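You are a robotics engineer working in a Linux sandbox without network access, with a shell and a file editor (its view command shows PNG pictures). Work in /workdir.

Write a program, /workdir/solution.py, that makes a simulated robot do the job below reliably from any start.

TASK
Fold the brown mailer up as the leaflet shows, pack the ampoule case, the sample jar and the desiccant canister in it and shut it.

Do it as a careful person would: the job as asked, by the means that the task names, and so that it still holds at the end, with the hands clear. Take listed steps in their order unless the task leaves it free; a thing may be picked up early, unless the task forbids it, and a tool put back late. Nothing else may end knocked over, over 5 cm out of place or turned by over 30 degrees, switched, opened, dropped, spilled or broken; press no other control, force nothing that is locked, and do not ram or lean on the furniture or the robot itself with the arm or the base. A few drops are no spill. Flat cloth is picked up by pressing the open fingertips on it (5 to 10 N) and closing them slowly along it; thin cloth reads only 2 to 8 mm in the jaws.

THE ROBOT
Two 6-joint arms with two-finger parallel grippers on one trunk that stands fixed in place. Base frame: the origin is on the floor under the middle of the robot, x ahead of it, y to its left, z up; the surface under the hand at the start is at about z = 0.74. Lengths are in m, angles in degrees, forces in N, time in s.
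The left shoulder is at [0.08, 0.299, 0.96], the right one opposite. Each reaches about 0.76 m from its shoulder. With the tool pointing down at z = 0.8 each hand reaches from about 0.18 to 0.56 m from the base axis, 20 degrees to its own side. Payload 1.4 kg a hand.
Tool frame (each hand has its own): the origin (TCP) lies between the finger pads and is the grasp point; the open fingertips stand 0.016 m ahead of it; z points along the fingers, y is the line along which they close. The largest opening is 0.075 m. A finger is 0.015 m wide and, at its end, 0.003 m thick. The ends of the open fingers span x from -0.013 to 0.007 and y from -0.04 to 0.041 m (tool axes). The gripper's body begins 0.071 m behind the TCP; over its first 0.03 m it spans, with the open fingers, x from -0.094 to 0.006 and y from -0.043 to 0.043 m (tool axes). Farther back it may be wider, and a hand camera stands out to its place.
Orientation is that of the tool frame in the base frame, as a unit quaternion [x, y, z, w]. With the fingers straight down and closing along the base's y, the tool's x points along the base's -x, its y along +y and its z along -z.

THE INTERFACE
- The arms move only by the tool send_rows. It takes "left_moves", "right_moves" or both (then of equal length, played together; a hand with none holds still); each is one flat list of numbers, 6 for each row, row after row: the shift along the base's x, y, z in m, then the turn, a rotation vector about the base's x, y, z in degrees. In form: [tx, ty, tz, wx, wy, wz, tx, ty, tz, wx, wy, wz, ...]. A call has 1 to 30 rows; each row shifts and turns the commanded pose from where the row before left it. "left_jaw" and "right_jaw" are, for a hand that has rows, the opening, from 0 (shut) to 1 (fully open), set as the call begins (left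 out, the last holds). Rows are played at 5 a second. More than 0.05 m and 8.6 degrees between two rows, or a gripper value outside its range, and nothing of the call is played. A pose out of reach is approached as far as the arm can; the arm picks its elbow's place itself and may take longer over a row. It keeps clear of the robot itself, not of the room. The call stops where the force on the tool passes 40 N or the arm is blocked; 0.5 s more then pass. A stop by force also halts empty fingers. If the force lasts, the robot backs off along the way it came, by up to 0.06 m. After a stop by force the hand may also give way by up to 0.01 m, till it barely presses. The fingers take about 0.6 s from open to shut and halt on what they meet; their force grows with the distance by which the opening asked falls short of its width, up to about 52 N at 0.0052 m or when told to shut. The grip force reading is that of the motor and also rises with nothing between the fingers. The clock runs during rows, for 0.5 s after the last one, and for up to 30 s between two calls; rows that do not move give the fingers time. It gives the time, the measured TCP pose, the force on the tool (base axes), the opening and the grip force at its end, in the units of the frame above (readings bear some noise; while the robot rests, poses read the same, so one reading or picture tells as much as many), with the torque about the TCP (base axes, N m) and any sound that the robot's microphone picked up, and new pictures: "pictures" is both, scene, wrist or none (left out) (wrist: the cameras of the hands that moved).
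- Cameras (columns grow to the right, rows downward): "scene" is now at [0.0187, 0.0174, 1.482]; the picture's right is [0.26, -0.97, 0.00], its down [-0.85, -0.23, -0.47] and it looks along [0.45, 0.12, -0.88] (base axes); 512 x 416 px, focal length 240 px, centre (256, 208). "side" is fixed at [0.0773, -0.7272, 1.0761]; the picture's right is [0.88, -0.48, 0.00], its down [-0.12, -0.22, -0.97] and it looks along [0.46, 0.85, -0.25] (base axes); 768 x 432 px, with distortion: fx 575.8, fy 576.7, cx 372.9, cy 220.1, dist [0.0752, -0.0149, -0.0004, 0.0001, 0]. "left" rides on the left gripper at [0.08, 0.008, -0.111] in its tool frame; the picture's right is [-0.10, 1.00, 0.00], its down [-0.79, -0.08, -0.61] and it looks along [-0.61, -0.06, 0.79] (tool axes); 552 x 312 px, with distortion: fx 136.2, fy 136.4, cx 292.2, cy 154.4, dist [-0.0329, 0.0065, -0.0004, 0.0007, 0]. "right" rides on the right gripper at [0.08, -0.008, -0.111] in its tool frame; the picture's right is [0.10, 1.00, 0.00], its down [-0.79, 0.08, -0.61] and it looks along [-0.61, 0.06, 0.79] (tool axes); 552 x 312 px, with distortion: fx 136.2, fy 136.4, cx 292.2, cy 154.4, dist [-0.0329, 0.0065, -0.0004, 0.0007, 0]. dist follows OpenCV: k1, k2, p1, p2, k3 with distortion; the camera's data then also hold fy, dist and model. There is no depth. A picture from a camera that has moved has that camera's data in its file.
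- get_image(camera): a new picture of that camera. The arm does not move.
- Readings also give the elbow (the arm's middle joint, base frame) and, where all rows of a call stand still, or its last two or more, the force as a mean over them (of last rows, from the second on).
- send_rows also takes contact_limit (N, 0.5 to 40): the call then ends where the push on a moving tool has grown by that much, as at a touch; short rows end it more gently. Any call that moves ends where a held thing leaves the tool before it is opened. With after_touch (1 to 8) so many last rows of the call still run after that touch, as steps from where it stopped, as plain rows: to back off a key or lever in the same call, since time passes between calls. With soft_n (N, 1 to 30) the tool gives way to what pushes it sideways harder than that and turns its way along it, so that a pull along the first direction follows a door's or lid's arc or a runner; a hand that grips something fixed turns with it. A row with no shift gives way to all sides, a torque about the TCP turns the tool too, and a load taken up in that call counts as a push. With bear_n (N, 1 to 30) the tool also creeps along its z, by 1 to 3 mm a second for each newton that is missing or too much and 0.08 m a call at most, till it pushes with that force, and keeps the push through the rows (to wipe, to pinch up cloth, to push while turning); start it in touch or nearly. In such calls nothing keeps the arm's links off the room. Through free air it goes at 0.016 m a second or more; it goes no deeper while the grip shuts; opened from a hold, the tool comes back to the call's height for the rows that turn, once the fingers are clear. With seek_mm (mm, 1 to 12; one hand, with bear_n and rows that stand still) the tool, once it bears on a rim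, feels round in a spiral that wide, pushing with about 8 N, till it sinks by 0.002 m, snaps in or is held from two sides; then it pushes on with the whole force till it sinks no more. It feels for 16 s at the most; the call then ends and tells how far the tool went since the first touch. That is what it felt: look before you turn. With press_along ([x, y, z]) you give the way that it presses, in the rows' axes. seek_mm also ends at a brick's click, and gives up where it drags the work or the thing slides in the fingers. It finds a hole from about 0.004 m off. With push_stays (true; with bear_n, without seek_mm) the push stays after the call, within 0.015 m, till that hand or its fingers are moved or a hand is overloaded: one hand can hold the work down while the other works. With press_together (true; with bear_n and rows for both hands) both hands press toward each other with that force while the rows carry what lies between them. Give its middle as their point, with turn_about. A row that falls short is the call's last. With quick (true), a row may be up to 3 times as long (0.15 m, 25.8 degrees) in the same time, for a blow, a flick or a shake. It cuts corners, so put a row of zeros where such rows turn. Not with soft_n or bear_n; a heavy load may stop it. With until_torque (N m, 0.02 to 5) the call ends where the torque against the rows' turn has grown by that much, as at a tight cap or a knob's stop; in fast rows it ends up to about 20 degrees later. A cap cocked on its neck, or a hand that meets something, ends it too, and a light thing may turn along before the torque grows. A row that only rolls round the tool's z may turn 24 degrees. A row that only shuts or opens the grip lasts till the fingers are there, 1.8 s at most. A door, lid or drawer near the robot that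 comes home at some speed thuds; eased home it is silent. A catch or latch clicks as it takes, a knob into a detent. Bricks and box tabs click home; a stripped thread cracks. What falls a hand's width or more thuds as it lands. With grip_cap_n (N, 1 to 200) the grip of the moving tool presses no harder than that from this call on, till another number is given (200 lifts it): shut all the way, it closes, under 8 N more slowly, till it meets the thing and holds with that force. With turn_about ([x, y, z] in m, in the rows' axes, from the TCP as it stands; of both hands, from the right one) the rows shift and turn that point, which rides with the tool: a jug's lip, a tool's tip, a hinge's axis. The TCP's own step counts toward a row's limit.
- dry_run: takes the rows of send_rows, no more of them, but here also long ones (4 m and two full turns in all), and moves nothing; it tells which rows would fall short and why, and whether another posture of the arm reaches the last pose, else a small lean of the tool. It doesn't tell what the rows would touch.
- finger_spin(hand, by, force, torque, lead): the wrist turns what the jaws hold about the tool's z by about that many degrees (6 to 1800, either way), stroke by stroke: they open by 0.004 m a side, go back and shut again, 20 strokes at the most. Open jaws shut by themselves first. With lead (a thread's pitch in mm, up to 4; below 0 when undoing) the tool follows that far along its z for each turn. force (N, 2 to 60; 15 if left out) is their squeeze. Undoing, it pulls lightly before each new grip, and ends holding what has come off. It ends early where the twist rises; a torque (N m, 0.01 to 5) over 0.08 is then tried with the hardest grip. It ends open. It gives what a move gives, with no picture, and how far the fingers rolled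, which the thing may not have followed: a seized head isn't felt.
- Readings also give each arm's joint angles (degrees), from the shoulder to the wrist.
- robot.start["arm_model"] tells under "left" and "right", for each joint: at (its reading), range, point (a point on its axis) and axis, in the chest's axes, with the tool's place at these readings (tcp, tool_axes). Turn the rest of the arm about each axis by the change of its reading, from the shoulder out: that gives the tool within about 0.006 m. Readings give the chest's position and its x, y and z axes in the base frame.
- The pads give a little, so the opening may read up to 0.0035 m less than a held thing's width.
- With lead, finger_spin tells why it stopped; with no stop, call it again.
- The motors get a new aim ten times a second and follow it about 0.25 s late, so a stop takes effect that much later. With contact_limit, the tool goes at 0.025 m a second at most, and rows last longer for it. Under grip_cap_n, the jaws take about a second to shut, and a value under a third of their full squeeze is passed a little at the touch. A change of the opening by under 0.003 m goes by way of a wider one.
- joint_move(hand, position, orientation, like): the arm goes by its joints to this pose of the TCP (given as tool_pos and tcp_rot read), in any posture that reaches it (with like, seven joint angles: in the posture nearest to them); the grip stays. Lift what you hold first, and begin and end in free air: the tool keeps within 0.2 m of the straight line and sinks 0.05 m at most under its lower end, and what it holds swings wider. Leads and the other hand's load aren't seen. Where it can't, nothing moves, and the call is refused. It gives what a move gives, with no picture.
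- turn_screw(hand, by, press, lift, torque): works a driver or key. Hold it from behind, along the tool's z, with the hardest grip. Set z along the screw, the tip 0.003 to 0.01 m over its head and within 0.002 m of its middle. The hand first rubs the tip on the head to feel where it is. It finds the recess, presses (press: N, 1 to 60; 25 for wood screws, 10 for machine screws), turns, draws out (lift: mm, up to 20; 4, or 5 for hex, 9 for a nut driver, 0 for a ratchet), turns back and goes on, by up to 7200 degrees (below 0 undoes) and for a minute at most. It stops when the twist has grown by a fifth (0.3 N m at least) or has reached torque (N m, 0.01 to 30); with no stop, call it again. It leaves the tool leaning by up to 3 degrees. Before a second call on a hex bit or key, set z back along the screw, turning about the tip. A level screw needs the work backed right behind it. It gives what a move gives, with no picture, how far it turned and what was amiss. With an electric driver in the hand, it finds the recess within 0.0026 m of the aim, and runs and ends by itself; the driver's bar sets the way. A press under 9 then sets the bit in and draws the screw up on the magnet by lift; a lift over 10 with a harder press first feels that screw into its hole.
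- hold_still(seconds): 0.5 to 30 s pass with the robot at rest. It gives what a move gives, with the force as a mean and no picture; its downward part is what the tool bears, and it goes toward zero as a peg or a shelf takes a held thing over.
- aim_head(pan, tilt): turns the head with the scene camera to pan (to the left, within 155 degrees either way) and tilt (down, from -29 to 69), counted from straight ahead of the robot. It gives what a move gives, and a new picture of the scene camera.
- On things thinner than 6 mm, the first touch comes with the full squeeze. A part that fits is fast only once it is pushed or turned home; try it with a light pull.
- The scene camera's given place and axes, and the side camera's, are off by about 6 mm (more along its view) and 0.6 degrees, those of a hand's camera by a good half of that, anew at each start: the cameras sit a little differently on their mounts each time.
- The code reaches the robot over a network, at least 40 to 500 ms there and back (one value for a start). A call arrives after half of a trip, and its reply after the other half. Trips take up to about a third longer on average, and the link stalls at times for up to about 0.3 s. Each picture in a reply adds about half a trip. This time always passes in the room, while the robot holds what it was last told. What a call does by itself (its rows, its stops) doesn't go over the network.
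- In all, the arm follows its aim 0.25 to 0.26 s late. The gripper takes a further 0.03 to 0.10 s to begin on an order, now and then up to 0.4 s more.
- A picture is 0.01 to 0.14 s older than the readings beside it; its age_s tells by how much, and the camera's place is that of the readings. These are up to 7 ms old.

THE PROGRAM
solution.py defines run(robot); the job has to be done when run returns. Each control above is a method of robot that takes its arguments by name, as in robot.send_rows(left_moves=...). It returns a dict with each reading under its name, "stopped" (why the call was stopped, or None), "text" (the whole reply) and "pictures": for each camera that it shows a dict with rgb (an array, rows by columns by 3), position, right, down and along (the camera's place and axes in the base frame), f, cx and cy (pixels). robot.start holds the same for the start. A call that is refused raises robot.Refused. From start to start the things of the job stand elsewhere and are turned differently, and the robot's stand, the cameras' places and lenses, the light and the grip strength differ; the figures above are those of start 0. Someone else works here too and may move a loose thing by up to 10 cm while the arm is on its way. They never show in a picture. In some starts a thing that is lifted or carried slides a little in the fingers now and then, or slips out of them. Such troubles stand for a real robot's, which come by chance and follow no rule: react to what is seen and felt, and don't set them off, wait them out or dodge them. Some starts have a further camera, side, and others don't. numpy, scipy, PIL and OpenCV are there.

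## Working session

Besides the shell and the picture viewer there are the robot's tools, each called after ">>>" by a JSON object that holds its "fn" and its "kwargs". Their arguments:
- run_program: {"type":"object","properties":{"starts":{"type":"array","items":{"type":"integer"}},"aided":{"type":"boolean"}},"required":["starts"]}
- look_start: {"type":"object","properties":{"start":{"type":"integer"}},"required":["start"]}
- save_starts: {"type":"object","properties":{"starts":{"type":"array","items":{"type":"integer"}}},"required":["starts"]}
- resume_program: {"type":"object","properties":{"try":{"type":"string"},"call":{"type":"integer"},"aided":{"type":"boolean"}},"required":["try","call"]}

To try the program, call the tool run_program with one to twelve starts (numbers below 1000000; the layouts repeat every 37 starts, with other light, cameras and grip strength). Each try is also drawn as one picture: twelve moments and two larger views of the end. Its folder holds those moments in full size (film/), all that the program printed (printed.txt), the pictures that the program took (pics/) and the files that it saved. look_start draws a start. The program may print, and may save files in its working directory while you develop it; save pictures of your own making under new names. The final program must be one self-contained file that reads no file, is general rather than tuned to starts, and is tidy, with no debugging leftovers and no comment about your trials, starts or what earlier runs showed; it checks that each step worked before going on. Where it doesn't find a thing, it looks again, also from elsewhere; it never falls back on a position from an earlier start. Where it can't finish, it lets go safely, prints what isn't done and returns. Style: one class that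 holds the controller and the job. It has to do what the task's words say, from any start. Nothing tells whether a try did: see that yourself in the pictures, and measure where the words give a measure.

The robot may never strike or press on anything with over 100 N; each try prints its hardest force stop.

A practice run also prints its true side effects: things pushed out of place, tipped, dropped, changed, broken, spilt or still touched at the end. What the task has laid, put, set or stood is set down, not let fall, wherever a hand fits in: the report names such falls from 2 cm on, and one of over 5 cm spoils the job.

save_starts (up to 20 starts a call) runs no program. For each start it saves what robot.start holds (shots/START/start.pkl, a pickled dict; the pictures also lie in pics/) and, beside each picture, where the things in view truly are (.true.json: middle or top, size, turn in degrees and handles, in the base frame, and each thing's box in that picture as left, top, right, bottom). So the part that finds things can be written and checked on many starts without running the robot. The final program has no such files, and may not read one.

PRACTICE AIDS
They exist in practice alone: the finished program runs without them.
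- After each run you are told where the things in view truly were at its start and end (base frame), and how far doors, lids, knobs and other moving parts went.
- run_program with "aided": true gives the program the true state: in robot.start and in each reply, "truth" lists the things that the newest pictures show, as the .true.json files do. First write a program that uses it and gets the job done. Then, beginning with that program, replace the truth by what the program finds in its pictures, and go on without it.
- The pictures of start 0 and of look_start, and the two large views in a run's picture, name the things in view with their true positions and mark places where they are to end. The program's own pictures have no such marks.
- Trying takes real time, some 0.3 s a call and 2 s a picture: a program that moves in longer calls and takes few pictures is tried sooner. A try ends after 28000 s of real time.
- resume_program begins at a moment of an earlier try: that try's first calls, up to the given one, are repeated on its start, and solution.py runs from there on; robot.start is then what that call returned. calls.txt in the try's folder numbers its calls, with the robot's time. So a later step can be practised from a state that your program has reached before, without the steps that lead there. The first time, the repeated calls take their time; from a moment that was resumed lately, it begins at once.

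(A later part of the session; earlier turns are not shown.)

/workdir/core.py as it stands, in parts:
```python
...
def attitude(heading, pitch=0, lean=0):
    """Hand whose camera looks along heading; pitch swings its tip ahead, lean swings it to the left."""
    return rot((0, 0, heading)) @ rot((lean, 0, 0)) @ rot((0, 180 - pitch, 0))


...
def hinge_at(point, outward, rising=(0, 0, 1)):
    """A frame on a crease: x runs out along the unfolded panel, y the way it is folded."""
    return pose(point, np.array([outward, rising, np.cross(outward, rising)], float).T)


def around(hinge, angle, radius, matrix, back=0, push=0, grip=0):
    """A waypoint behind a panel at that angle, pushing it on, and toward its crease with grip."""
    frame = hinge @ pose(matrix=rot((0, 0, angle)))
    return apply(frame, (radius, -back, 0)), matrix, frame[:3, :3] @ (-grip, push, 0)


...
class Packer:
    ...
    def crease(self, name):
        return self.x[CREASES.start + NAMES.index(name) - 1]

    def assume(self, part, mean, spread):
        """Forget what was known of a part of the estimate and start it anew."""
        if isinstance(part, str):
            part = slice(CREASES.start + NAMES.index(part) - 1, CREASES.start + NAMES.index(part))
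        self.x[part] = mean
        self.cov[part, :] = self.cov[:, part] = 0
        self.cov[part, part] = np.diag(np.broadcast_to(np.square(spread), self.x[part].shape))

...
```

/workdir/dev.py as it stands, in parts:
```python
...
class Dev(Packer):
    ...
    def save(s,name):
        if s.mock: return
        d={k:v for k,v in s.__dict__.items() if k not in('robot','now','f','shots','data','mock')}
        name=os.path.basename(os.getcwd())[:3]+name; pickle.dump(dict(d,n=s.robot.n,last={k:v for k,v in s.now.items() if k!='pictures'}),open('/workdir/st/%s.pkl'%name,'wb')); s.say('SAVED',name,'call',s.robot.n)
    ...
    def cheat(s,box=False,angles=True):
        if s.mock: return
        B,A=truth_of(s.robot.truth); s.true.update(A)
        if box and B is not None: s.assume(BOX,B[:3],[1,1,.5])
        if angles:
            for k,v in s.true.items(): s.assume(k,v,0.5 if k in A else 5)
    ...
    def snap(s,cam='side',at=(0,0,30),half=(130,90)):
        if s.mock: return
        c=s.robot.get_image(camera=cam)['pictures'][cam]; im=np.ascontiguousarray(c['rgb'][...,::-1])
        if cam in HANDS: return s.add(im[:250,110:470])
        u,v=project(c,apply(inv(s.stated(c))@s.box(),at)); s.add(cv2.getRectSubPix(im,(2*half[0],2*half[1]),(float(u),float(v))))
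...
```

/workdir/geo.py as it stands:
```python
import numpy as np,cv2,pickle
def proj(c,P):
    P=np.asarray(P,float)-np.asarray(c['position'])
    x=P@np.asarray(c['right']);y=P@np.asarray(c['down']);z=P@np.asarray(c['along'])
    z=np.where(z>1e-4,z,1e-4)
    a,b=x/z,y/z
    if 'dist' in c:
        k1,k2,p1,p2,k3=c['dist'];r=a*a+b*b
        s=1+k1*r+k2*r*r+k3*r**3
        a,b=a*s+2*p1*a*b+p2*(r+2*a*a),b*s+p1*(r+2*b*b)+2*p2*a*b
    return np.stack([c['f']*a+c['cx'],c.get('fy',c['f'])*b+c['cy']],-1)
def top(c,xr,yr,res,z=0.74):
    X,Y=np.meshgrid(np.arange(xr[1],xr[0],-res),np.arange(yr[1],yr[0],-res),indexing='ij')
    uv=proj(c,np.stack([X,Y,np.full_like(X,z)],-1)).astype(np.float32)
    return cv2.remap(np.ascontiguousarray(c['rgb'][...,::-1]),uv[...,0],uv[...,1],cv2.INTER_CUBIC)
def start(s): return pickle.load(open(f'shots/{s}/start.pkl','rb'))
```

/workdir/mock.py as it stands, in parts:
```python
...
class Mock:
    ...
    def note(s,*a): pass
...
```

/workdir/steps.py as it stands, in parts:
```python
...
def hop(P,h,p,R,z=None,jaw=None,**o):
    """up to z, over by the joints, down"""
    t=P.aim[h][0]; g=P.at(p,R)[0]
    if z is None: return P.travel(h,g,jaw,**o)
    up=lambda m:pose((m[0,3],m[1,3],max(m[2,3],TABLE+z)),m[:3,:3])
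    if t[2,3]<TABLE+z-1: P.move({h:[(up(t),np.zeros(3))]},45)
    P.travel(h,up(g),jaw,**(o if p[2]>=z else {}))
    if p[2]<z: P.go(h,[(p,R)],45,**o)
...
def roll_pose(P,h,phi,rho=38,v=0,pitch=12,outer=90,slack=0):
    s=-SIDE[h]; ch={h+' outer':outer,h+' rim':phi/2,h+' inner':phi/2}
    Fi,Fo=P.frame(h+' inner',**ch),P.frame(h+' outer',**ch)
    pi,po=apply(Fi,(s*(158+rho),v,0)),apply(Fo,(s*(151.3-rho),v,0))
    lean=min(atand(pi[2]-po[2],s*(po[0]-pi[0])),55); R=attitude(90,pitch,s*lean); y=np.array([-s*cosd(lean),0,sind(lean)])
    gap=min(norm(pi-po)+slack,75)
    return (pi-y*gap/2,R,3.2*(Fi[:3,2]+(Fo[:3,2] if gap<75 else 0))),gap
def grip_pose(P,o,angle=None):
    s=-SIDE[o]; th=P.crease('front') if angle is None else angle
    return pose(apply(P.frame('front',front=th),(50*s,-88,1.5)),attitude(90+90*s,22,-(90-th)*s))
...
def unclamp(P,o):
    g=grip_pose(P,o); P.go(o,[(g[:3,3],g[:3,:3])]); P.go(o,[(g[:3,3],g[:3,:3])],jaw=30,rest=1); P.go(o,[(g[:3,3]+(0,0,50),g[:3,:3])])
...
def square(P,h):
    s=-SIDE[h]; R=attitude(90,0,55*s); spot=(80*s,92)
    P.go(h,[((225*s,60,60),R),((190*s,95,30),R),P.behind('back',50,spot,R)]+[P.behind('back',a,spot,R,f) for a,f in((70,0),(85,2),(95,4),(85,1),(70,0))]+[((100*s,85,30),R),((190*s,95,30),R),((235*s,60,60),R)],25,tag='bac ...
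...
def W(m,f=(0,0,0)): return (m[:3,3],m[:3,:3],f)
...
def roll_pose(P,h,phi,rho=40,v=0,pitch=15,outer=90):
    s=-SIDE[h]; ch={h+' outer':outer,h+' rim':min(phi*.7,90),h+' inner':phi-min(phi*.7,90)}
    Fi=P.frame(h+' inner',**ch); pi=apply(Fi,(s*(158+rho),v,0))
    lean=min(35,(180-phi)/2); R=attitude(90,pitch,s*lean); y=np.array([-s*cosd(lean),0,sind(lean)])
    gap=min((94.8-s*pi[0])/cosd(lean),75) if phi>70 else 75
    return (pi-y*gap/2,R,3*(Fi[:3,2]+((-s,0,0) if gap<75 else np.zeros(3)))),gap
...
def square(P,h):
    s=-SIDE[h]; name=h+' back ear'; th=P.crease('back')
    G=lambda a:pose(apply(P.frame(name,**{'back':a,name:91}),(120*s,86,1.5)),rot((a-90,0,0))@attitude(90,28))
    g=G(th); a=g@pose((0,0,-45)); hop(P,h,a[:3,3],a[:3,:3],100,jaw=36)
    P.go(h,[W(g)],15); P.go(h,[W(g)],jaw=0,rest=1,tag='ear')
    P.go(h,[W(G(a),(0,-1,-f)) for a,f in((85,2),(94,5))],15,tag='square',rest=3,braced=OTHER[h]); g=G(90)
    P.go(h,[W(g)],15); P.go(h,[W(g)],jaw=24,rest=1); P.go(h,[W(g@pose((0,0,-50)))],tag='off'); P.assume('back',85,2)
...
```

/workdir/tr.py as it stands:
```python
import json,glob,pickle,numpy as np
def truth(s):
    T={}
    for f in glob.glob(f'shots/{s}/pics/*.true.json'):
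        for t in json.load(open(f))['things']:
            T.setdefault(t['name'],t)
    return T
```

>>> {"fn": "resume_program", "kwargs": {"try": "035_start36", "call": 187, "aided": true}}

```text
start 36: the program ran to its end; ended at 366 s after 22 calls; force stops 1, the hardest at 40 N; side effects: sample box right side is still touched; sample box right inner is still touched; picture: runs/036_start36/film.png
truly, at the start (base frame, m): brown mailer middle [0.416, 0.098, 0.741], turned -179.0 degrees; ampoule case middle [0.468, -0.249, 0.749], turned -117.0 degrees; brown mailer inside top [0.416, 0.094, 0.743], turned -179.0 degrees; sample jar middle [0.409, 0.336, 0.752], turned 157.0 degrees; desiccant canister middle [0.53, 0.244, 0.748], turned 15.0 degrees; brown mailer right lid wing middle [0.314, -0.068, 0.741], turned to 0.0 degrees (shut 90.0, open 0.0); brown mailer lid middle [0.417, -0.067, 0.741], turned to -0.0 degrees (shut 90.0, open 0.0); brown mailer tuck flap middle [0.418, -0.144, 0.741], turned to -0.0 degrees (shut 90.0, open 0.0); brown mailer right back ear middle [0.303, 0.015, 0.741], turned to 0.0 degrees (shut 90.0, open 0.0); brown mailer back wall middle [0.416, 0.015, 0.741], turned to -0.0 degrees (shut 90.0, open 0.0); brown mailer right front ear middle [0.301, 0.178, 0.741], turned to -0.0 degrees (shut 90.0, open 0.0); brown mailer right outer wall middle [0.293, 0.097, 0.741], turned to -0.0 degrees (shut 90.0, open 0.0); brown mailer right wall top middle [0.261, 0.096, 0.741], turned to -0.0 degrees (shut 90.0, open 0.0); brown mailer right inner wall middle [0.229, 0.096, 0.741], turned to -0.0 degrees (shut 90.0, open 0.0); brown mailer left lid wing middle [0.52, -0.066, 0.741], turned to 0.0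 degrees (shut 90.0, open 0.0); brown mailer front wall middle [0.415, 0.18, 0.741], turned to 0.0 degrees (shut 90.0, open 0.0)
truly, at the end (base frame, m): brown mailer middle [0.404, 0.007, 0.743], turned -88.0 degrees; ampoule case middle [0.468, -0.244, 0.749], turned -116.0 degrees; brown mailer inside top [0.408, 0.007, 0.745], turned -88.0 degrees; sample jar middle [0.409, 0.336, 0.752], turned 157.0 degrees; desiccant canister middle [0.509, 0.263, 0.748], turned -14.0 degrees; brown mailer right inner wall middle [0.408, -0.071, 0.78], turned to 104.9 degrees (shut 90.0, open 0.0); brown mailer right outer wall middle [0.408, -0.087, 0.773], turned to 88.8 degrees (shut 90.0, open 0.0); brown mailer right front ear middle [0.373, -0.084, 0.776], turned to 89.2 degrees (shut 90.0, open 0.0); brown mailer right wall top middle [0.409, -0.085, 0.804], turned to 52.7 degrees (shut 90.0, open 0.0); brown mailer right back ear middle [0.443, -0.082, 0.774], turned to 89.2 degrees (shut 90.0, open 0.0); brown mailer front wall middle [0.347, 0.005, 0.773], turned to 81.1 degrees (shut 90.0, open 0.0); brown mailer back wall middle [0.464, 0.009, 0.771], turned to 81.0 degrees (shut 90.0, open 0.0); brown mailer right lid wing middle [0.505, -0.093, 0.841], turned to 0.0 degrees (shut 90.0, open 0.0); brown mailer left inner wall middle [0.399, 0.193, 0.743], turned to -0.0 degrees (shut 90.0, open 0.0); brown mailer left front ear middle [0.368, 0.095, 0.775], turned to 91.5 degrees (shut 90.0, open 0.0); brown mailer left wall top middle [0.4, 0.162, 0.743], turned to -0.0 degrees (shut 90.0, open 0.0)
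truly, parts that move: brown mailer right lid wing turns from 90 (shut) to 0 (open) degrees: 0 at the start, 0 to 0 on the way, 0 at the end; brown mailer lid turns from 90 (shut) to 0 (open) degrees: -0 at the start, -28.4 to -0 on the way, -28.4 at the end; brown mailer tuck flap turns from 90 (shut) to 0 (open) degrees: -0 at the start, -1.3 to -0 on the way, -1.3 at the end; brown mailer right back ear turns from 90 (shut) to 0 (open) degrees: 0 at the start, 0 to 100 on the way, 89.2 at the end; brown mailer back wall turns from 90 (shut) to 0 (open) degrees: -0 at the start, -0 to 92.6 on the way, 81 at the end; brown mailer right front ear turns from 90 (shut) to 0 (open) degrees: -0 at the start, -0 to 90.9 on the way, 89.2 at the end; brown mailer right outer wall turns from 90 (shut) to 0 (open) degrees: -0 at the start, -0 to 90.5 on the way, 88.8 at the end; brown mailer right wall top turns from 90 (shut) to 0 (open) degrees: -0 at the start, -0 to 70.7 on the way, 52.7 at the end
```

```bash
cd /workdir; cat v/last.txt
```

```text
189 raise R 91,2,26 e 1,-1,-4 F -2,2,-3 g16.0 front=91 Rinn=119 Rrim=51 M=406,15,-89/0 
190 cap12 R 94,2,26 e 4,-1,-4 F -2,2,-3 g9.4 front=90 Rinn=121 Rrim=58 
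191 down10 R 93,3,25 e 3,0,-5 F -2,2,-13 g9.3 Rinn=120 Rrim=59 
192 down20 R 93,2,21 e 3,-1,-9 F 0,0,-20 g9.6 Rinn=119 Rrim=60 
193 down28 R 93,0,8 e 3,-3,-22 F 1,-2,-22 g10.1 back=81 Rinn=118 Rrim=61 
196 None R 95,-2,4 e 5,-5,-18 F 0,0,0 g15.8 Rrim=60 stopped in row 2 (right hand): the force on the tool passed its limit at 40 N (the readings are from after the stop); the commanded pose is now the measured one
197 again R 91,-5,9 e 1,-8,-11 F 1,0,5 g16.1 Rinn=116 Rrim=57 
198 cap25 R 94,-5,8 e 4,-8,-12 F 1,-1,5 g8.4 Rinn=121 Rrim=59 
203 lever10 R 69,0,8 e -18,-3,-12 F 4,0,-5 g10.0 Rinn=117 Rrim=63 M=411,38,-89/0 
204 lever20 R 51,2,10 e -33,-1,-10 F 6,1,-4 g15.1 Rinn=114 Rrim=66 M=415,56,-90/1 
205 lever30 R 46,2,9 e -35,-1,-11 F 6,2,-4 g22.7 M=416,66,-91/0 
207 straight R 93,-6,5 e 3,-9,-15 F 1,-1,2 g8.7 Rinn=119 Rrim=61 M=403,15,-88/0 
208 let R 92,-5,8 e 2,-8,-12 F 1,0,5 g29.9 front=81 Rbe=89 Rfe=89 Rinn=105 Rout=89 Rrim=53 M=404,7,-88/1 
```

```bash
cd /workdir
cat > exp.py <<'E'
from steps import *
STATE='/workdir/st/035q2.pkl'
def main(P):
    P.card=False; h='right'; o='left'; R=attitude(90,15); p=np.array([90,22,32.])
    if P.mock: [P.assume('right '+n,90,1) for n in('outer','rim','inner')]
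    P.go(h,[((90,0,18),R)],jaw=16,rest=1); P.go(h,[(p,R)],tag='raise')
    g=grip_pose(P,o,95); P.go(o,[W(g,(0,2,-8))],tag='front',rest=2)
    P.go(h,[(p,R)],jaw=0,rest=3,grip_cap_n=10,tag='cap'); P.go(h,[(p,R,(0,0,-7))],rest=1,tag='down')
    unclamp(P,o); P.note('free'); P.cheat(); square(P,o); P.save('q3')
    P.go(h,[(p,R,(0,0,-7))],jaw=0,rest=3,grip_cap_n=13,tag='cap')
    for f in(14,21): P.go(h,[(p,R,(0,0,-f))],rest=1,tag='down%d'%f)
    P.go(h,[(p,R,(0,0,-7))],rest=1); P.snap(h)
    L=attitude(90,35,-55); q=np.array([88,-36,0]); hop(P,o,(20,-50,95),L,95,jaw=0)
    P.go(o,[(q+(-8,0,85),L),(q+(0,0,74),L)],15,tag='over'); P.snap(o)
    for k in(5,10,16,22): P.go(o,[(q+(0,0,67),L,(0,0,-k))],15,tag='seat',rest=2)
    P.snap(h); P.go(o,[(q+(0,0,67),L),(q+(-30,0,95),L)],tag='up')
    P.go(h,[(p,R)],jaw=30,rest=3,tag='let'); P.snap(h)
E
python mock.py 36 | head -40
```

```text
over arms=24 cmd=6
seat arms=27
seat arms=27
seat arms=27
seat arms=27
up arms=27 cmd=3
let arms=29
time 47
```

>>> {"fn": "resume_program", "kwargs": {"try": "035_start36", "call": 187, "aided": true}}

```text
start 36: the program ran to its end; ended at 385 s after 35 calls; force stops 0; side effects: sample box right side is still touched; sample box right inner is still touched; picture: runs/037_start36/film.png
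truly, at the start (base frame, m): brown mailer middle [0.416, 0.098, 0.741], turned -179.0 degrees; ampoule case middle [0.468, -0.249, 0.749], turned -117.0 degrees; brown mailer inside top [0.416, 0.094, 0.743], turned -179.0 degrees; sample jar middle [0.409, 0.336, 0.752], turned 157.0 degrees; desiccant canister middle [0.53, 0.244, 0.748], turned 15.0 degrees; brown mailer right lid wing middle [0.314, -0.068, 0.741], turned to 0.0 degrees (shut 90.0, open 0.0); brown mailer lid middle [0.417, -0.067, 0.741], turned to -0.0 degrees (shut 90.0, open 0.0); brown mailer tuck flap middle [0.418, -0.144, 0.741], turned to -0.0 degrees (shut 90.0, open 0.0); brown mailer right back ear middle [0.303, 0.015, 0.741], turned to 0.0 degrees (shut 90.0, open 0.0); brown mailer back wall middle [0.416, 0.015, 0.741], turned to -0.0 degrees (shut 90.0, open 0.0); brown mailer right front ear middle [0.301, 0.178, 0.741], turned to -0.0 degrees (shut 90.0, open 0.0); brown mailer right outer wall middle [0.293, 0.097, 0.741], turned to -0.0 degrees (shut 90.0, open 0.0); brown mailer right wall top middle [0.261, 0.096, 0.741], turned to -0.0 degrees (shut 90.0, open 0.0); brown mailer right inner wall middle [0.229, 0.096, 0.741], turned to -0.0 degrees (shut 90.0, open 0.0); brown mailer left lid wing middle [0.52, -0.066, 0.741], turned to 0.0 degrees (shut 90.0, open 0.0); brown mailer front wall middle [0.415, 0.18, 0.741], turned to 0.0 degrees (shut 90.0, open 0.0)
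truly, at the end (base frame, m): brown mailer middle [0.42, 0.001, 0.748], turned -90.0 degrees; ampoule case middle [0.468, -0.244, 0.749], turned -116.0 degrees; brown mailer inside top [0.424, 0.001, 0.75], turned -90.0 degrees; desiccant canister middle [0.509, 0.263, 0.748], turned -14.0 degrees; brown mailer right inner wall middle [0.423, -0.075, 0.787], turned to 103.5 degrees (shut 90.0, open 0.0); brown mailer right outer wall middle [0.423, -0.092, 0.78], turned to 88.6 degrees (shut 90.0, open 0.0); brown mailer right wall top middle [0.425, -0.089, 0.811], turned to 51.8 degrees (shut 90.0, open 0.0); brown mailer right back ear middle [0.458, -0.088, 0.779], turned to 89.2 degrees (shut 90.0, open 0.0); brown mailer right front ear middle [0.388, -0.088, 0.784], turned to 89.2 degrees (shut 90.0, open 0.0); brown mailer front wall middle [0.364, 0.002, 0.781], turned to 81.0 degrees (shut 90.0, open 0.0); brown mailer back wall middle [0.48, 0.002, 0.773], turned to 81.0 degrees (shut 90.0, open 0.0); brown mailer right lid wing middle [0.522, -0.099, 0.844], turned to 0.0 degrees (shut 90.0, open 0.0); brown mailer left front ear middle [0.387, 0.091, 0.779], turned to 91.5 degrees (shut 90.0, open 0.0); brown mailer lid middle [0.521, 0.004, 0.84], turned to -27.6 degrees (shut 90.0, open 0.0); brown mailer left back ear middle [0.457, 0.087, 0.774], turned to 100.9 degrees (shut 90.0, open 0.0); brown mailer left outer wall middle [0.419, 0.123, 0.746], turned to 1.4 degrees (shut 90.0, open 0.0)
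truly, parts that move: brown mailer right lid wing turns from 90 (shut) to 0 (open) degrees: 0 at the start, 0 to 0 on the way, 0 at the end; brown mailer lid turns from 90 (shut) to 0 (open) degrees: -0 at the start, -27.9 to -0 on the way, -27.6 at the end; brown mailer tuck flap turns from 90 (shut) to 0 (open) degrees: -0 at the start, -0 to -0 on the way, -0 at the end; brown mailer right back ear turns from 90 (shut) to 0 (open) degrees: 0 at the start, 0 to 90 on the way, 89.2 at the end; brown mailer back wall turns from 90 (shut) to 0 (open) degrees: -0 at the start, -0 to 81.3 on the way, 81 at the end; brown mailer right front ear turns from 90 (shut) to 0 (open) degrees: -0 at the start, -0 to 90 on the way, 89.2 at the end; brown mailer right outer wall turns from 90 (shut) to 0 (open) degrees: -0 at the start, -0 to 90.5 on the way, 88.6 at the end; brown mailer right wall top turns from 90 (shut) to 0 (open) degrees: -0 at the start, -0 to 61.9 on the way, 51.8 at the end
```

```bash
cd /workdir; cat v/last.txt
```

```text
189 raise R 92,8,24 e 2,-14,-8 F -1,4,-2 g16.1 Rinn=120 Rrim=51 M=406,16,-89/0 
190 front L -50,-47,28 e 0,4,-8 F -1,1,-4 g2.5 front=92 Rinn=119 M=409,15,-90/0 
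191 cap R 95,11,25 e 5,-11,-7 F -2,4,-3 g9.7 Rinn=122 Rrim=56 
192 down R 94,12,25 e 4,-10,-7 F -1,3,-10 g9.6 Rinn=121 Rrim=59 M=410,15,-90/0 
195 free back=81 front=91 Lout=0 Rinn=119 Rrim=60 M=401,17,-86/0
200 ear L -119,1,11 e -29,-29,-27 F -2,-2,11 Rrim=61 M=402,17,-87/0 
201 square L -121,-6,4 e -31,-28,-27 F -3,-7,13  
204 off L -120,-30,50 e -30,-30,-27 F -4,-4,18 g24.0 M=403,17,-87/0 
SAVED 037q3 call 204
205 cap R 91,9,24 e 1,-13,-8 F -1,3,-10 g9.5  
206 down14 R 91,10,23 e 1,-12,-9 F 0,3,-16 g9.6 Rinn=118 
207 down21 R 90,10,17 e 0,-12,-15 F 1,1,-19 g9.8 Rrim=62 
212 over L 57,-73,48 e -31,-37,-26 F 57,29,-55 M=404,17,-87/0 
214 seat L 57,-70,45 e -31,-34,-22 F 58,29,-62 M=405,15,-88/0 
215 seat L 56,-69,45 e -32,-33,-22 F 58,28,-69 front=92 
216 seat L 55,-70,43 e -33,-34,-24 F 59,27,-77 M=406,15,-88/0 
218 seat L 52,-74,32 e -36,-38,-35 F -1,0,3 Rrim=61 stopped in row 4 (left hand): the arm was blocked; the commanded pose is now the measured one
220 up L 53,-38,82 e -5,-2,-13 F 0,0,2 Rinn=119 M=418,5,-91/1 
221 let R 96,23,28 e 6,1,-4 F 0,-1,2 g30.0 front=81 Rbe=89 Rfe=89 Rinn=104 Rout=89 Rrim=52 M=420,1,-90/5 
```

```bash
cd /workdir; python - <<'E'
import pickle,numpy as np
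L=pickle.load(open('runs/037_start36/log.pkl','rb'))
for i,(n,k,r) in enumerate(L[5:13],193):
    print(i,n,{a:(len(v)//6 if isinstance(v,list) else v) for a,v in k.items()},r.get('stopped'),np.round(np.array(r['left_tool_pos'])*1e3),np.round(np.array(k['left_moves']).reshape(-1,6).sum(0)*[1e3,1e3,1e3,1,1,1]) if 'left_moves' in k else '')
    print('   ',[l for l in r['text'].split('\n') if not any(l.startswith(w) for w in('left_','right_','time','chest','head','truth'))])
E
```

```text
193 send_rows {'pictures': 'none', 'left_moves': 2} None [355.  73. 780.] [ -4. -10.  22.  -2.  -6.   0.]
    ["left joints allow a turn about the tool's z of: [60.0, -180.0]", 'stops so far: 1, the hardest at 40 N']
194 send_rows {'pictures': 'none', 'left_moves': 2, 'left_jaw': 0.4} None [340.  88. 773.] [ 0.  0.  0. -0.  0.  0.]
    ["left joints allow a turn about the tool's z of: [60.0, -180.0]", 'stops so far: 1, the hardest at 40 N']
195 send_rows {'pictures': 'none', 'left_moves': 2} None [332.  98. 815.] [ 3. -0. 54. -0. -0. -0.]
    ["left joints allow a turn about the tool's z of: [60.0, -180.0]", 'stops so far: 1, the hardest at 40 N']
196 send_rows {'pictures': 'none', 'left_moves': 1} None [321. 107. 828.] [-0.  0. 15. -0. -0. -0.]
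    ["left joints allow a turn about the tool's z of: [60.0, -180.0]", 'stops so far: 1, the hardest at 40 N']
197 send_rows {'pictures': 'none', 'left_moves': 16, 'left_jaw': 0.48} None [386. 139. 821.] [65. 39. -9. 10. -4. 90.]
    ["left joints allow a turn about the tool's z of: [150.0, -90.0]", 'stops so far: 1, the hardest at 40 N']
198 send_rows {'pictures': 'none', 'left_moves': 1} None [388. 141. 808.] [ -4.   2. -24.   0.   1.  -0.]
    ["left joints allow a turn about the tool's z of: [150.0, -90.0]", 'stops so far: 1, the hardest at 40 N']
199 send_rows {'pictures': 'none', 'left_moves': 3} None [400. 139. 766.] [ 19.  -4. -39.  -1.  -0.  -1.]
    ["left joints allow a turn about the tool's z of: [150.0, -90.0]", 'stops so far: 1, the hardest at 40 N']
200 send_rows {'pictures': 'none', 'left_moves': 2, 'left_jaw': 0.0} None [403. 138. 766.] [ 0.  0.  0. -0.  0. -0.]
    ["left joints allow a turn about the tool's z of: [150.0, -90.0]", 'stops so far: 1, the hardest at 40 N']
```

```bash
cd /workdir; python - <<'E'
import pickle,numpy as np
np.set_printoptions(precision=1,suppress=True,linewidth=200)
L=pickle.load(open('runs/037_start36/log.pkl','rb'))
for i,(n,k,r) in enumerate(L[:12],188):
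    print(i,r['time'],[a[0] for a in k if 'moves' in a],np.array(r['left_tool_pos'])*1e3,r['left_force'],r['left_joint angles'] if 'left_joint angles' in r else [v for a,v in r.items() if 'left_j' in a],np.array(r['right_tool_pos'])*1e3,r['right_force'])
print(L[6][2]['text'][:1500])
L=pickle.load(open('runs/036_start36/log.pkl','rb'))
for i,(n,k,r) in enumerate(L[9:16],197):
    print(i,r['time'],np.round(np.array(k['left_moves']).reshape(-1,6).sum(0)*[1e3,1e3,1e3,1,1,1]) if 'left_moves' in k else '',np.array(r['left_tool_pos'])*1e3,r['left_force'])
E
```

```text
188 343.1 ['r'] [351.1  74.2 779. ] [-1.1, 0.2, 21.8] [35.4, 32.0, 0.0, 111.3, 27.4, 72.7, -53.4] [400.4 -63.3 778.4] [-2.2, -2.2, 2.2]
189 343.8 ['r'] [351.   74.2 779. ] [-0.5, 0.4, 23.3] [35.4, 32.0, 0.0, 111.3, 27.4, 72.7, -53.4] [409.3 -64.1 782.4] [-5.7, -2.6, -0.2]
190 345.0 ['l'] [358.5  74.6 780.1] [-6.4, 1.3, 16.5] [33.9, 34.9, 0.0, 106.0, 33.1, 70.7, -56.0] [411.8 -64.6 783. ] [-5.0, -0.9, -0.9]
191 347.1 ['r'] [358.8  74.7 780.1] [-5.9, 0.5, 16.1] [33.9, 34.9, 0.0, 105.9, 33.1, 70.8, -56.0] [412.9 -67.  783.5] [-4.2, -1.9, -0.5]
192 348.3 ['r'] [358.8  74.6 780.1] [-5.2, 2.3, 17.2] [33.9, 34.9, 0.0, 105.9, 33.1, 70.8, -56.0] [411.6 -67.4 781.4] [-1.1, 0.2, 6.6]
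193 349.3 ['l'] [354.8  73.2 780.4] [6.9, -5.3, 1.9] [35.6, 31.5, 0.0, 111.8, 25.8, 73.8, -52.4] [411.5 -66.  781.7] [-0.4, 1.3, 9.1]
194 350.5 ['l'] [340.2  88.3 772.6] [1.8, -0.8, 0.7] [35.7, 31.5, 0.0, 113.8, 27.6, 75.2, -52.7] [411.4 -66.1 781.1] [-0.9, 0.7, 7.4]
195 351.4 ['l'] [331.7  98.1 815.3] [1.8, 0.6, -1.8] [35.6, 25.7, 0.0, 111.0, 38.9, 76.0, -53.2] [409.1 -65.1 780.7] [-1.9, 0.4, 8.7]
196 352.2 ['l'] [321.1 106.7 827.5] [0.8, 0.1, -1.6] [35.6, 24.2, 0.0, 110.3, 44.1, 76.2, -53.2] [409.2 -65.2 780.7] [-1.2, 1.0, 8.2]
197 356.1 ['l'] [386.4 138.8 821.2] [-0.7, 0.2, -1.0] [23.7, 28.5, 0.0, 105.5, 36.6, 90.8, 24.3] [409.3 -65.3 780.6] [-1.6, 0.4, 9.5]
198 356.9 ['l'] [388.1 140.7 808.2] [1.3, -1.5, 2.8] [23.4, 29.1, 0.0, 108.1, 32.1, 90.7, 24.3] [409.3 -65.3 780.6] [-1.4, 0.1, 8.0]
199 358.1 ['l'] [399.9 138.7 765.5] [-3.0, 0.5, 1.2] [22.9, 37.3, 0.0, 105.9, 26.9, 90.6, 23.5] [409.3 -65.3 780.6] [-2.2, 0.4, 8.1]
time: 350.5
left_tool_pos: [0.3402, 0.0883, 0.7726]
left_tcp_rot: [0.696, 0.704, -0.118, 0.081]
left_force: [1.8, -0.8, 0.7]
left_mean force: [3.05, -1.92, 0.97]
left_wrist_torque: [-0.11, -0.03, -0.02]
left_finger_gap: 0.0304
left_finger_force: 1.1
left_joint angles: [35.7, 31.5, 0.0, 113.8, 27.6, 75.2, -52.7]
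left_elbow: [0.1906, 0.2073, 1.1875]
right_tool_pos: [0.4114, -0.0661, 0.7811]
right_tcp_rot: [0.018, 0.993, -0.005, 0.119]
right_force: [-0.9, 0.7, 7.4]
right_mean force: [-1.39, 0.79, 8.25]
right_wrist_torque: [0.05, 0.04, -0.01]
right_finger_gap: 0.0095
right_finger_force: 10.0
right_joint angles: [33.5, 41.8, 0.0, 93.3, 34.0, 98.2, 34.7]
right_elbow: [0.2208, -0.1945, 1.1572]
left joints allow a turn about the tool's z of: [60.0, -180.0]
chest position: [-0.0001, 0.0001, 0.96]
chest axes: [[1.0, 0.0, 0.0001], [0.0, 1.0, 0.0], [-0.0001, 0.0, 1.0]]
head pan, tilt: [9.6, 59.8]
stops so far: 1, the hardest at 40 N
197 352.2  [353.8  72.8 780. ] [2.6, -3.3, 11.0]
198 354.0  [353.7  72.9 780. ] [3.1, -3.2, 8.8]
199 354.9 [ 25. -25.  33.  -5.  -7.   0.] [352.3  73.  783. ] [2.4, -2.2, -2.4]
200 356.1 [ 0.  0.  0. -0. -0.  0.] [352.   73.9 786.6] [2.8, -1.6, -1.2]
201 357.1 [-2.  3. 51.  0.  1. -0.] [346.   79.4 835.9] [-0.4, 0.6, -3.0]
202 358.7 [ 11. 120.  37.  13.   2.  30.] [360.  194.7 872.7] [-0.5, 0.0, -2.4]
203 360.4  [360.1 194.7 872.9] [-0.5, 0.1, -1.1]
```

```bash
cd /workdir; python - <<'E'
import pickle,numpy as np
np.set_printoptions(precision=1,suppress=True,linewidth=200)
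for run,n0,a,b in(('037',188,0,7),('036',188,0,14),('035',148,28,40)):
  L=pickle.load(open('runs/%s_start36/log.pkl'%run,'rb'))
  for i,(n,k,r) in enumerate(L[a:b],n0+a):
    if 'left_moves' in k or r.get('stopped'): print(run,i,len(k.get('left_moves',[]))//6,np.array(k.get('left_moves',[0]*6)).reshape(-1,6).sum(0)*[1e3,1e3,1e3,1,1,1],np.array(r['left_tool_pos'])*1e3,r['left_force'],r['stopped'])
d=pickle.load(open('st/035q2.pkl','rb')); print(d['sent']['left'][:3,3],d['aim']['left'][1])
E
```

```text
037 190 3 [ 27.7 -11.7  10.2  -3.1  -0.2   0.4] [358.5  74.6 780.1] [-6.4, 1.3, 16.5] None
037 193 2 [ -4.3 -10.3  21.5  -1.9  -6.4   0.4] [354.8  73.2 780.4] [6.9, -5.3, 1.9] None
037 194 2 [ 0.  0.  0. -0.  0.  0.] [340.2  88.3 772.6] [1.8, -0.8, 0.7] None
036 195 0 [0. 0. 0. 0. 0. 0.] [354.2  70.4 780.5] [0.1, -1.6, -0.3] stopped in row 2 (right hand): the force on the tool passed its limit at 40 N (the readings are from after the stop); the commanded pose is now the measured one
036 196 2 [-24.1  24.9 -19.2   5.3   4.7   0. ] [353.6  72.7 779.9] [2.3, -3.8, 9.1] None
036 199 2 [ 24.8 -25.2  32.7  -5.2  -6.8   0.2] [352.3  73.  783. ] [2.4, -2.2, -2.4] None
036 200 2 [ 0.  0.  0. -0. -0.  0.] [352.   73.9 786.6] [2.8, -1.6, -1.2] None
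036 201 2 [-1.9  3.  51.   0.4  0.6 -0. ] [346.   79.4 835.9] [-0.4, 0.6, -3.0] None
035 176 2 [-1.9  5.5 -2.2  0.9  0.5  0.4] [353.   72.7 779.9] [-0.9, 0.6, 16.2] None
035 177 2 [-1.9  2.5 -1.4  0.5  0.3  0.1] [352.9  72.8 779.8] [-1.5, 0.7, 16.3] None
035 178 2 [-1.5  1.9 -1.   0.4  0.3  0.1] [352.8  72.8 779.9] [-0.2, -0.5, 15.8] None
035 180 2 [-0.9  1.2 -0.6  0.2  0.2  0. ] [353.5  71.7 780.7] [0.3, 0.0, 0.7] stopped in row 2 (right hand): the held thing left the tool; the commanded pose is now the measured one
035 181 3 [-27.9  26.5 -24.    6.5   6.3  -0.9] [352.2  73.9 780. ] [-0.5, 0.5, 12.1] None
035 182 1 [ 0.4 -1.   0.2 -0.2 -0.1 -0.1] [352.6  73.4 780.1] [0.6, -1.3, 10.4] None
035 183 2 [-0.4  1.  -0.2  0.2  0.1  0.1] [353.6  71.4 780.6] [-0.1, -0.2, 0.7] stopped in row 2 (right hand): the held thing left the tool; the commanded pose is now the measured one
035 184 2 [-26.3  24.3 -21.5   6.1   5.6  -0.8] [351.9  73.5 780.2] [-0.5, -0.5, 6.7] None
035 185 1 [ 0.  0.  0. -0.  0. -0.] [351.8  73.5 780.2] [-1.5, 0.4, 6.9] None
[327.3  95.7 759.1] [ 0.   0.  -9.7]
```

```bash
cd /workdir; python - <<'E'
import pickle,numpy as np
np.set_printoptions(precision=1,suppress=True,linewidth=200)
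for run,n0,a,b in(('035',148,31,43),('036',188,0,11)):
  L=pickle.load(open('runs/%s_start36/log.pkl'%run,'rb'))
  for i,(n,k,r) in enumerate(L[a:b],n0+a):
    if 'left_force' in r: print(run,i,r['time'],[a[0] for a in k if 'moves' in a],np.array(r['left_tool_pos'])*1e3,r['left_force'],r['left_joint angles'],(r['stopped'] or '')[:60])
E
```

```text
035 180 334.4 ['r', 'l'] [353.5  71.7 780.7] [0.3, 0.0, 0.7] [35.3, 30.9, 0.0, 112.9, 24.6, 72.5, -52.3] stopped in row 2 (right hand): the held thing left the tool;
035 181 335.6 ['l'] [352.2  73.9 780. ] [-0.5, 0.5, 12.1] [35.2, 31.2, 0.0, 112.5, 25.6, 72.7, -52.8] 
035 182 336.4 ['r', 'l'] [352.6  73.4 780.1] [0.6, -1.3, 10.4] [35.2, 31.2, 0.0, 112.4, 25.6, 72.6, -52.8] 
035 183 337.8 ['r', 'l'] [353.6  71.4 780.6] [-0.1, -0.2, 0.7] [35.2, 31.2, 0.0, 112.4, 25.2, 72.3, -52.6] stopped in row 2 (right hand): the held thing left the tool;
035 184 338.8 ['l'] [351.9  73.5 780.2] [-0.5, -0.5, 6.7] [35.3, 31.3, 0.0, 112.3, 25.9, 72.6, -52.9] 
035 185 339.5 ['r', 'l'] [351.8  73.5 780.2] [-1.5, 0.4, 6.9] [35.3, 31.3, 0.0, 112.3, 25.9, 72.6, -52.9] 
035 186 340.9 ['r'] [351.7  73.5 780.2] [-1.2, 0.0, 7.6] [35.3, 31.3, 0.0, 112.3, 26.0, 72.6, -53.0] 
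035 188 342.4 ['r'] [351.7  73.3 780.2] [-1.6, 0.9, 7.8] [35.3, 31.5, 0.0, 111.9, 26.4, 72.5, -53.0] 
035 189 344.0 ['r'] [351.7  73.3 780.2] [-1.4, 0.4, 7.5] [35.3, 31.5, 0.0, 111.9, 26.4, 72.5, -53.0] 
036 188 343.1 ['r'] [351.   74.1 779.2] [-1.1, 0.9, 23.0] [35.4, 32.0, 0.0, 111.3, 27.4, 72.7, -53.4] 
036 189 343.9 ['r'] [351.   74.  779.3] [-1.7, 0.3, 22.5] [35.4, 32.0, 0.0, 111.3, 27.4, 72.7, -53.4] 
036 190 345.7 ['r'] [350.9  74.1 779.2] [-2.1, 0.6, 22.9] [35.3, 32.0, 0.0, 111.3, 27.4, 72.7, -53.4] 
036 191 346.9 ['r'] [350.9  74.2 779. ] [-1.2, -0.3, 22.2] [35.3, 32.1, 0.0, 111.2, 27.4, 72.7, -53.4] 
036 192 348.1 ['r'] [350.9  74.2 779. ] [-1.2, 0.4, 22.8] [35.3, 32.1, 0.0, 111.2, 27.5, 72.7, -53.4] 
036 193 349.3 ['r'] [350.8  74.2 778.9] [-1.4, 0.0, 22.7] [35.4, 32.1, 0.0, 111.2, 27.5, 72.7, -53.4] 
036 195 350.2 ['r'] [354.2  70.4 780.5] [0.1, -1.6, -0.3] [35.3, 32.0, 0.0, 111.0, 26.7, 72.2, -53.1] stopped in row 2 (right hand): the force on the tool passed 
036 196 351.2 ['l'] [353.6  72.7 779.9] [2.3, -3.8, 9.1] [35.3, 31.8, 0.0, 111.4, 26.6, 72.7, -53.2] 
036 197 352.2 ['r'] [353.8  72.8 780. ] [2.6, -3.3, 11.0] [35.2, 31.8, 0.0, 111.5, 26.6, 72.6, -53.2] 
036 198 354.0 ['r'] [353.7  72.9 780. ] [3.1, -3.2, 8.8] [35.2, 31.7, 0.0, 111.5, 26.6, 72.6, -53.2] 
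```

```bash
cd /workdir
cat > exp.py <<'E'
from steps import *
STATE='/workdir/st/035q1.pkl'
def roll(P,h):
    s=-SIDE[h]; o=OTHER[h]; a0=P.crease(h+' outer'); H=hinge_at((93.3*s,0,1.5),(s,0,0)); L=attitude(90,15,28*s)
    p=around(H,a0-14,118,L,4); hop(P,h,p[0]+(15*s,0,30),L,110,jaw=0)
    P.go(h,[(p[0]+(15*s,0,0),L),p]+[around(H,a,r,L,4,1.3) for a,r in((a0,110),(65,104),(80,104),(90,104))],step=25,tag='up',braced=o)
    w,g=roll_pose(P,h,0,v=12); y=w[1][:,1]*np.sign(w[1][2,1])
    for gap in(30,75): P.go(h,[(w[0]+y*(75-gap-3)/2,w[1],w[2]/2)],jaw=gap,step=15,braced=o)
    P.go(h,[roll_pose(P,h,a,v=12)[0] for a in(20,40,60,70)],step=15,tag='roll70',braced=o)
    w,g=roll_pose(P,h,90,v=12); P.go(h,[w],jaw=g,step=10,tag='roll90',braced=o)
    P.go(h,[roll_pose(P,h,a,v=12)[0][:2]+((0,0,-2),) for a in(105,120,135,150,165,180)],jaw=0,grip_cap_n=5,step=4,tag='roll',braced=o)
    return roll_pose(P,h,180,v=12)[0]
def main(P):
    P.card=False; h='right'; o='left'; w=roll(P,h); p,R=w[:2]
    if P.mock: [P.assume('right '+n,90,1) for n in('outer','rim','inner')]
    p=np.array([90,22,30.]); P.go(h,[w[:2]],jaw=16,rest=1); P.go(h,[(p,R)],tag='raise')
    g=grip_pose(P,o,95); P.go(o,[W(g,(0,2,-8))],tag='front',rest=2)
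    P.go(h,[(p,R)],jaw=0,rest=3,grip_cap_n=10,tag='cap'); P.go(h,[(p,R,(0,0,-7))],rest=1,tag='down')
    unclamp(P,o); P.note('free'); P.cheat(box=True); square(P,o); P.save('q3')
    P.go(h,[(p,R,(0,0,-7))],jaw=0,rest=3,grip_cap_n=13,tag='cap')
    for f in(14,21): P.go(h,[(p,R,(0,0,-f))],rest=1,tag='down%d'%f)
    P.go(h,[(p,R,(0,0,-7))],rest=1); P.snap(h)
    L=attitude(90,35,-55); q=np.array([88,-36,0]); hop(P,o,(20,-50,95),L,95,jaw=0)
    P.go(o,[(q+(-8,0,85),L),(q+(0,0,74),L)],15,tag='over'); P.snap(o)
    for k in(5,10,16,22): P.go(o,[(q+(0,0,67),L,(0,0,-k))],15,tag='seat',rest=2)
    P.snap(h); P.go(o,[(q+(0,0,67),L),(q+(-30,0,95),L)],tag='up')
    P.go(h,[(p,R)],jaw=30,rest=3,tag='let'); P.snap(h)
E
python mock.py 36 | head -40
```

```text
over arms=24 cmd=5
seat arms=27
seat arms=27
seat arms=27
seat arms=27
up arms=27 cmd=3
let arms=28
time 62
```

>>> {"fn": "resume_program", "kwargs": {"try": "035_start36", "call": 163, "aided": true}}

```text
start 36: the program ran to its end; ended at 380 s after 47 calls; force stops 0; side effects: sample box right side is still touched; sample box right inner is still touched; picture: runs/038_start36/film.png
truly, at the start (base frame, m): brown mailer middle [0.416, 0.098, 0.741], turned -179.0 degrees; ampoule case middle [0.468, -0.249, 0.749], turned -117.0 degrees; brown mailer inside top [0.416, 0.094, 0.743], turned -179.0 degrees; sample jar middle [0.409, 0.336, 0.752], turned 157.0 degrees; desiccant canister middle [0.53, 0.244, 0.748], turned 15.0 degrees; brown mailer right lid wing middle [0.314, -0.068, 0.741], turned to 0.0 degrees (shut 90.0, open 0.0); brown mailer lid middle [0.417, -0.067, 0.741], turned to -0.0 degrees (shut 90.0, open 0.0); brown mailer tuck flap middle [0.418, -0.144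, 0.741], turned to -0.0 degrees (shut 90.0, open 0.0); brown mailer right back ear middle [0.303, 0.015, 0.741], turned to 0.0 degrees (shut 90.0, open 0.0); brown mailer back wall middle [0.416, 0.015, 0.741], turned to -0.0 degrees (shut 90.0, open 0.0); brown mailer right front ear middle [0.301, 0.178, 0.741], turned to -0.0 degrees (shut 90.0, open 0.0); brown mailer right outer wall middle [0.293, 0.097, 0.741], turned to -0.0 degrees (shut 90.0, open 0.0); brown mailer right wall top middle [0.261, 0.096, 0.741], turned to -0.0 degrees (shut 90.0, open 0.0); brown mailer right inner wall middle [0.229, 0.096, 0.741], turned to -0.0 degrees (shut 90.0, open 0.0); brown mailer left lid wing middle [0.52, -0.066, 0.741], turned to 0.0 degrees (shut 90.0, open 0.0); brown mailer front wall middle [0.415, 0.18, 0.741], turned to 0.0 degrees (shut 90.0, open 0.0)
truly, at the end (base frame, m): brown mailer middle [0.409, 0.011, 0.742], turned -86.0 degrees; ampoule case middle [0.468, -0.244, 0.749], turned -116.0 degrees; brown mailer inside top [0.413, 0.011, 0.744], turned -86.0 degrees; sample jar middle [0.409, 0.336, 0.752], turned 157.0 degrees; desiccant canister middle [0.509, 0.263, 0.748], turned -14.0 degrees; brown mailer right inner wall middle [0.414, -0.065, 0.779], turned to 100.9 degrees (shut 90.0, open 0.0); brown mailer right outer wall middle [0.415, -0.083, 0.772], turned to 88.5 degrees (shut 90.0, open 0.0); brown mailer right wall top middle [0.415, -0.08, 0.803], turned to 53.7 degrees (shut 90.0, open 0.0); brown mailer right back ear middle [0.45, -0.077, 0.774], turned to 89.1 degrees (shut 90.0, open 0.0); brown mailer right front ear middle [0.38, -0.081, 0.774], turned to 89.1 degrees (shut 90.0, open 0.0); brown mailer front wall middle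 [0.351, 0.008, 0.771], turned to 81.0 degrees (shut 90.0, open 0.0); brown mailer back wall middle [0.468, 0.015, 0.771], turned to 81.0 degrees (shut 90.0, open 0.0); brown mailer right lid wing middle [0.51, -0.085, 0.843], turned to 0.0 degrees (shut 90.0, open 0.0); brown mailer left front ear middle [0.369, 0.098, 0.773], turned to 91.5 degrees (shut 90.0, open 0.0); brown mailer lid middle [0.504, 0.018, 0.841], turned to -27.8 degrees (shut 90.0, open 0.0); brown mailer left back ear middle [0.438, 0.105, 0.773], turned to 86.7 degrees (shut 90.0, open 0.0)
truly, parts that move: brown mailer right lid wing turns from 90 (shut) to 0 (open) degrees: 0 at the start, 0 to 0 on the way, 0 at the end; brown mailer lid turns from 90 (shut) to 0 (open) degrees: -0 at the start, -28.4 to -0 on the way, -27.8 at the end; brown mailer tuck flap turns from 90 (shut) to 0 (open) degrees: -0 at the start, -1.3 to -0 on the way, -1.3 at the end; brown mailer right back ear turns from 90 (shut) to 0 (open) degrees: 0 at the start, 0 to 108.4 on the way, 89.1 at the end; brown mailer back wall turns from 90 (shut) to 0 (open) degrees: -0 at the start, -0 to 92.6 on the way, 81 at the end; brown mailer right front ear turns from 90 (shut) to 0 (open) degrees: -0 at the start, -0 to 91.5 on the way, 89.1 at the end; brown mailer right outer wall turns from 90 (shut) to 0 (open) degrees: -0 at the start, -0 to 90.5 on the way, 88.5 at the end; brown mailer right wall top turns from 90 (shut) to 0 (open) degrees: -0 at the start, -0 to 74.5 on the way, 53.7 at the end
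```

```bash
cd /workdir; cat v/last.txt
```

```text
167 up R 99,-5,101 e 2,-5,-4 F -1,0,3 Rinn=4 Rout=86 Rrim=4 M=405,16,-89/0 
170 roll70 R 89,7,48 e 7,-5,-9 F -2,0,-1 g74.7 back=77 Rbe=97 Rinn=15 Rout=90 Rrim=64 
171 roll90 R 72,7,44 e 1,-5,-3 F -3,1,-2 g58.2 back=78 Rbe=108 Rinn=18 Rrim=74 
  RESUMED
174 roll R 81,7,20 e -9,-5,1 F 3,0,-1 g22.8 Lout=0 Rbe=89 Rfe=92 Rinn=107 Rout=89 Rrim=55 M=403,20,-89/0 
176 raise R 83,10,28 e -7,-12,-2 F 2,2,1 g19.5 front=92 Lout=1 Rfe=91 Rinn=110 Rrim=54 M=404,21,-88/3 
177 front L -54,-48,20 e -4,3,-15 F -1,0,1 g3.1 back=79 Lout=2 M=407,21,-89/2 
178 cap R 85,14,29 e -5,-8,-1 F 2,1,1 g13.4 Rbe=90 Rfe=90 Rinn=117 Rout=90 Rrim=55 
179 down R 86,13,24 e -4,-9,-6 F 2,0,-4 g10.0 back=80 Lout=1 Rinn=122 Rrim=56 M=407,22,-90/1 
182 free Lout=0 Rinn=121 Rrim=59 M=404,21,-89/1
187 ear L -89,30,38 e 0,0,0 F 0,0,0 g2.1 back=81 Lbe=88 Rinn=120 M=403,20,-88/1 
188 square L -86,29,34 e 3,7,2 F -1,-3,-3 g2.9 Rrim=60 M=402,19,-87/0 
191 off L -88,1,76 e 1,0,-2 F 0,-1,1 g24.4 Lbe=87 M=401,19,-87/1 
SAVED 038q3 call 191
192 cap R 90,10,22 e 0,-12,-8 F 1,1,-5 g8.4 M=403,20,-88/0 
193 down14 R 91,11,22 e 1,-11,-8 F 1,0,-12 g8.4 front=91 
194 down21 R 91,11,22 e 1,-11,-8 F 1,0,-18 g8.4 Rinn=119 
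199 over L 87,-39,74 e -1,-3,0 F 3,2,-2  
201 seat L 85,-41,62 e -3,-5,-5 F 2,1,-7  
202 seat L 84,-38,64 e -4,-2,-3 F 5,2,-16  
204 seat L 84,-41,60 e -4,-5,-7 F 0,0,2 M=404,20,-88/0 stopped in row 4 (left hand): the arm was blocked; the commanded pose is now the measured one
206 seat L 86,-40,60 e -2,-4,-7 F -1,0,2 front=92 Rrim=61 M=404,19,-88/0 stopped in row 8 (left hand): the arm was blocked; the commanded pose is now the measured one
208 up L 52,-42,76 e -6,-6,-19 F -2,-2,6  
209 let R 92,21,24 e 2,-1,-6 F 0,-1,3 g29.8 front=81 Rbe=89 Rfe=89 Rinn=101 Rout=88 Rrim=54 M=409,11,-86/0 
```

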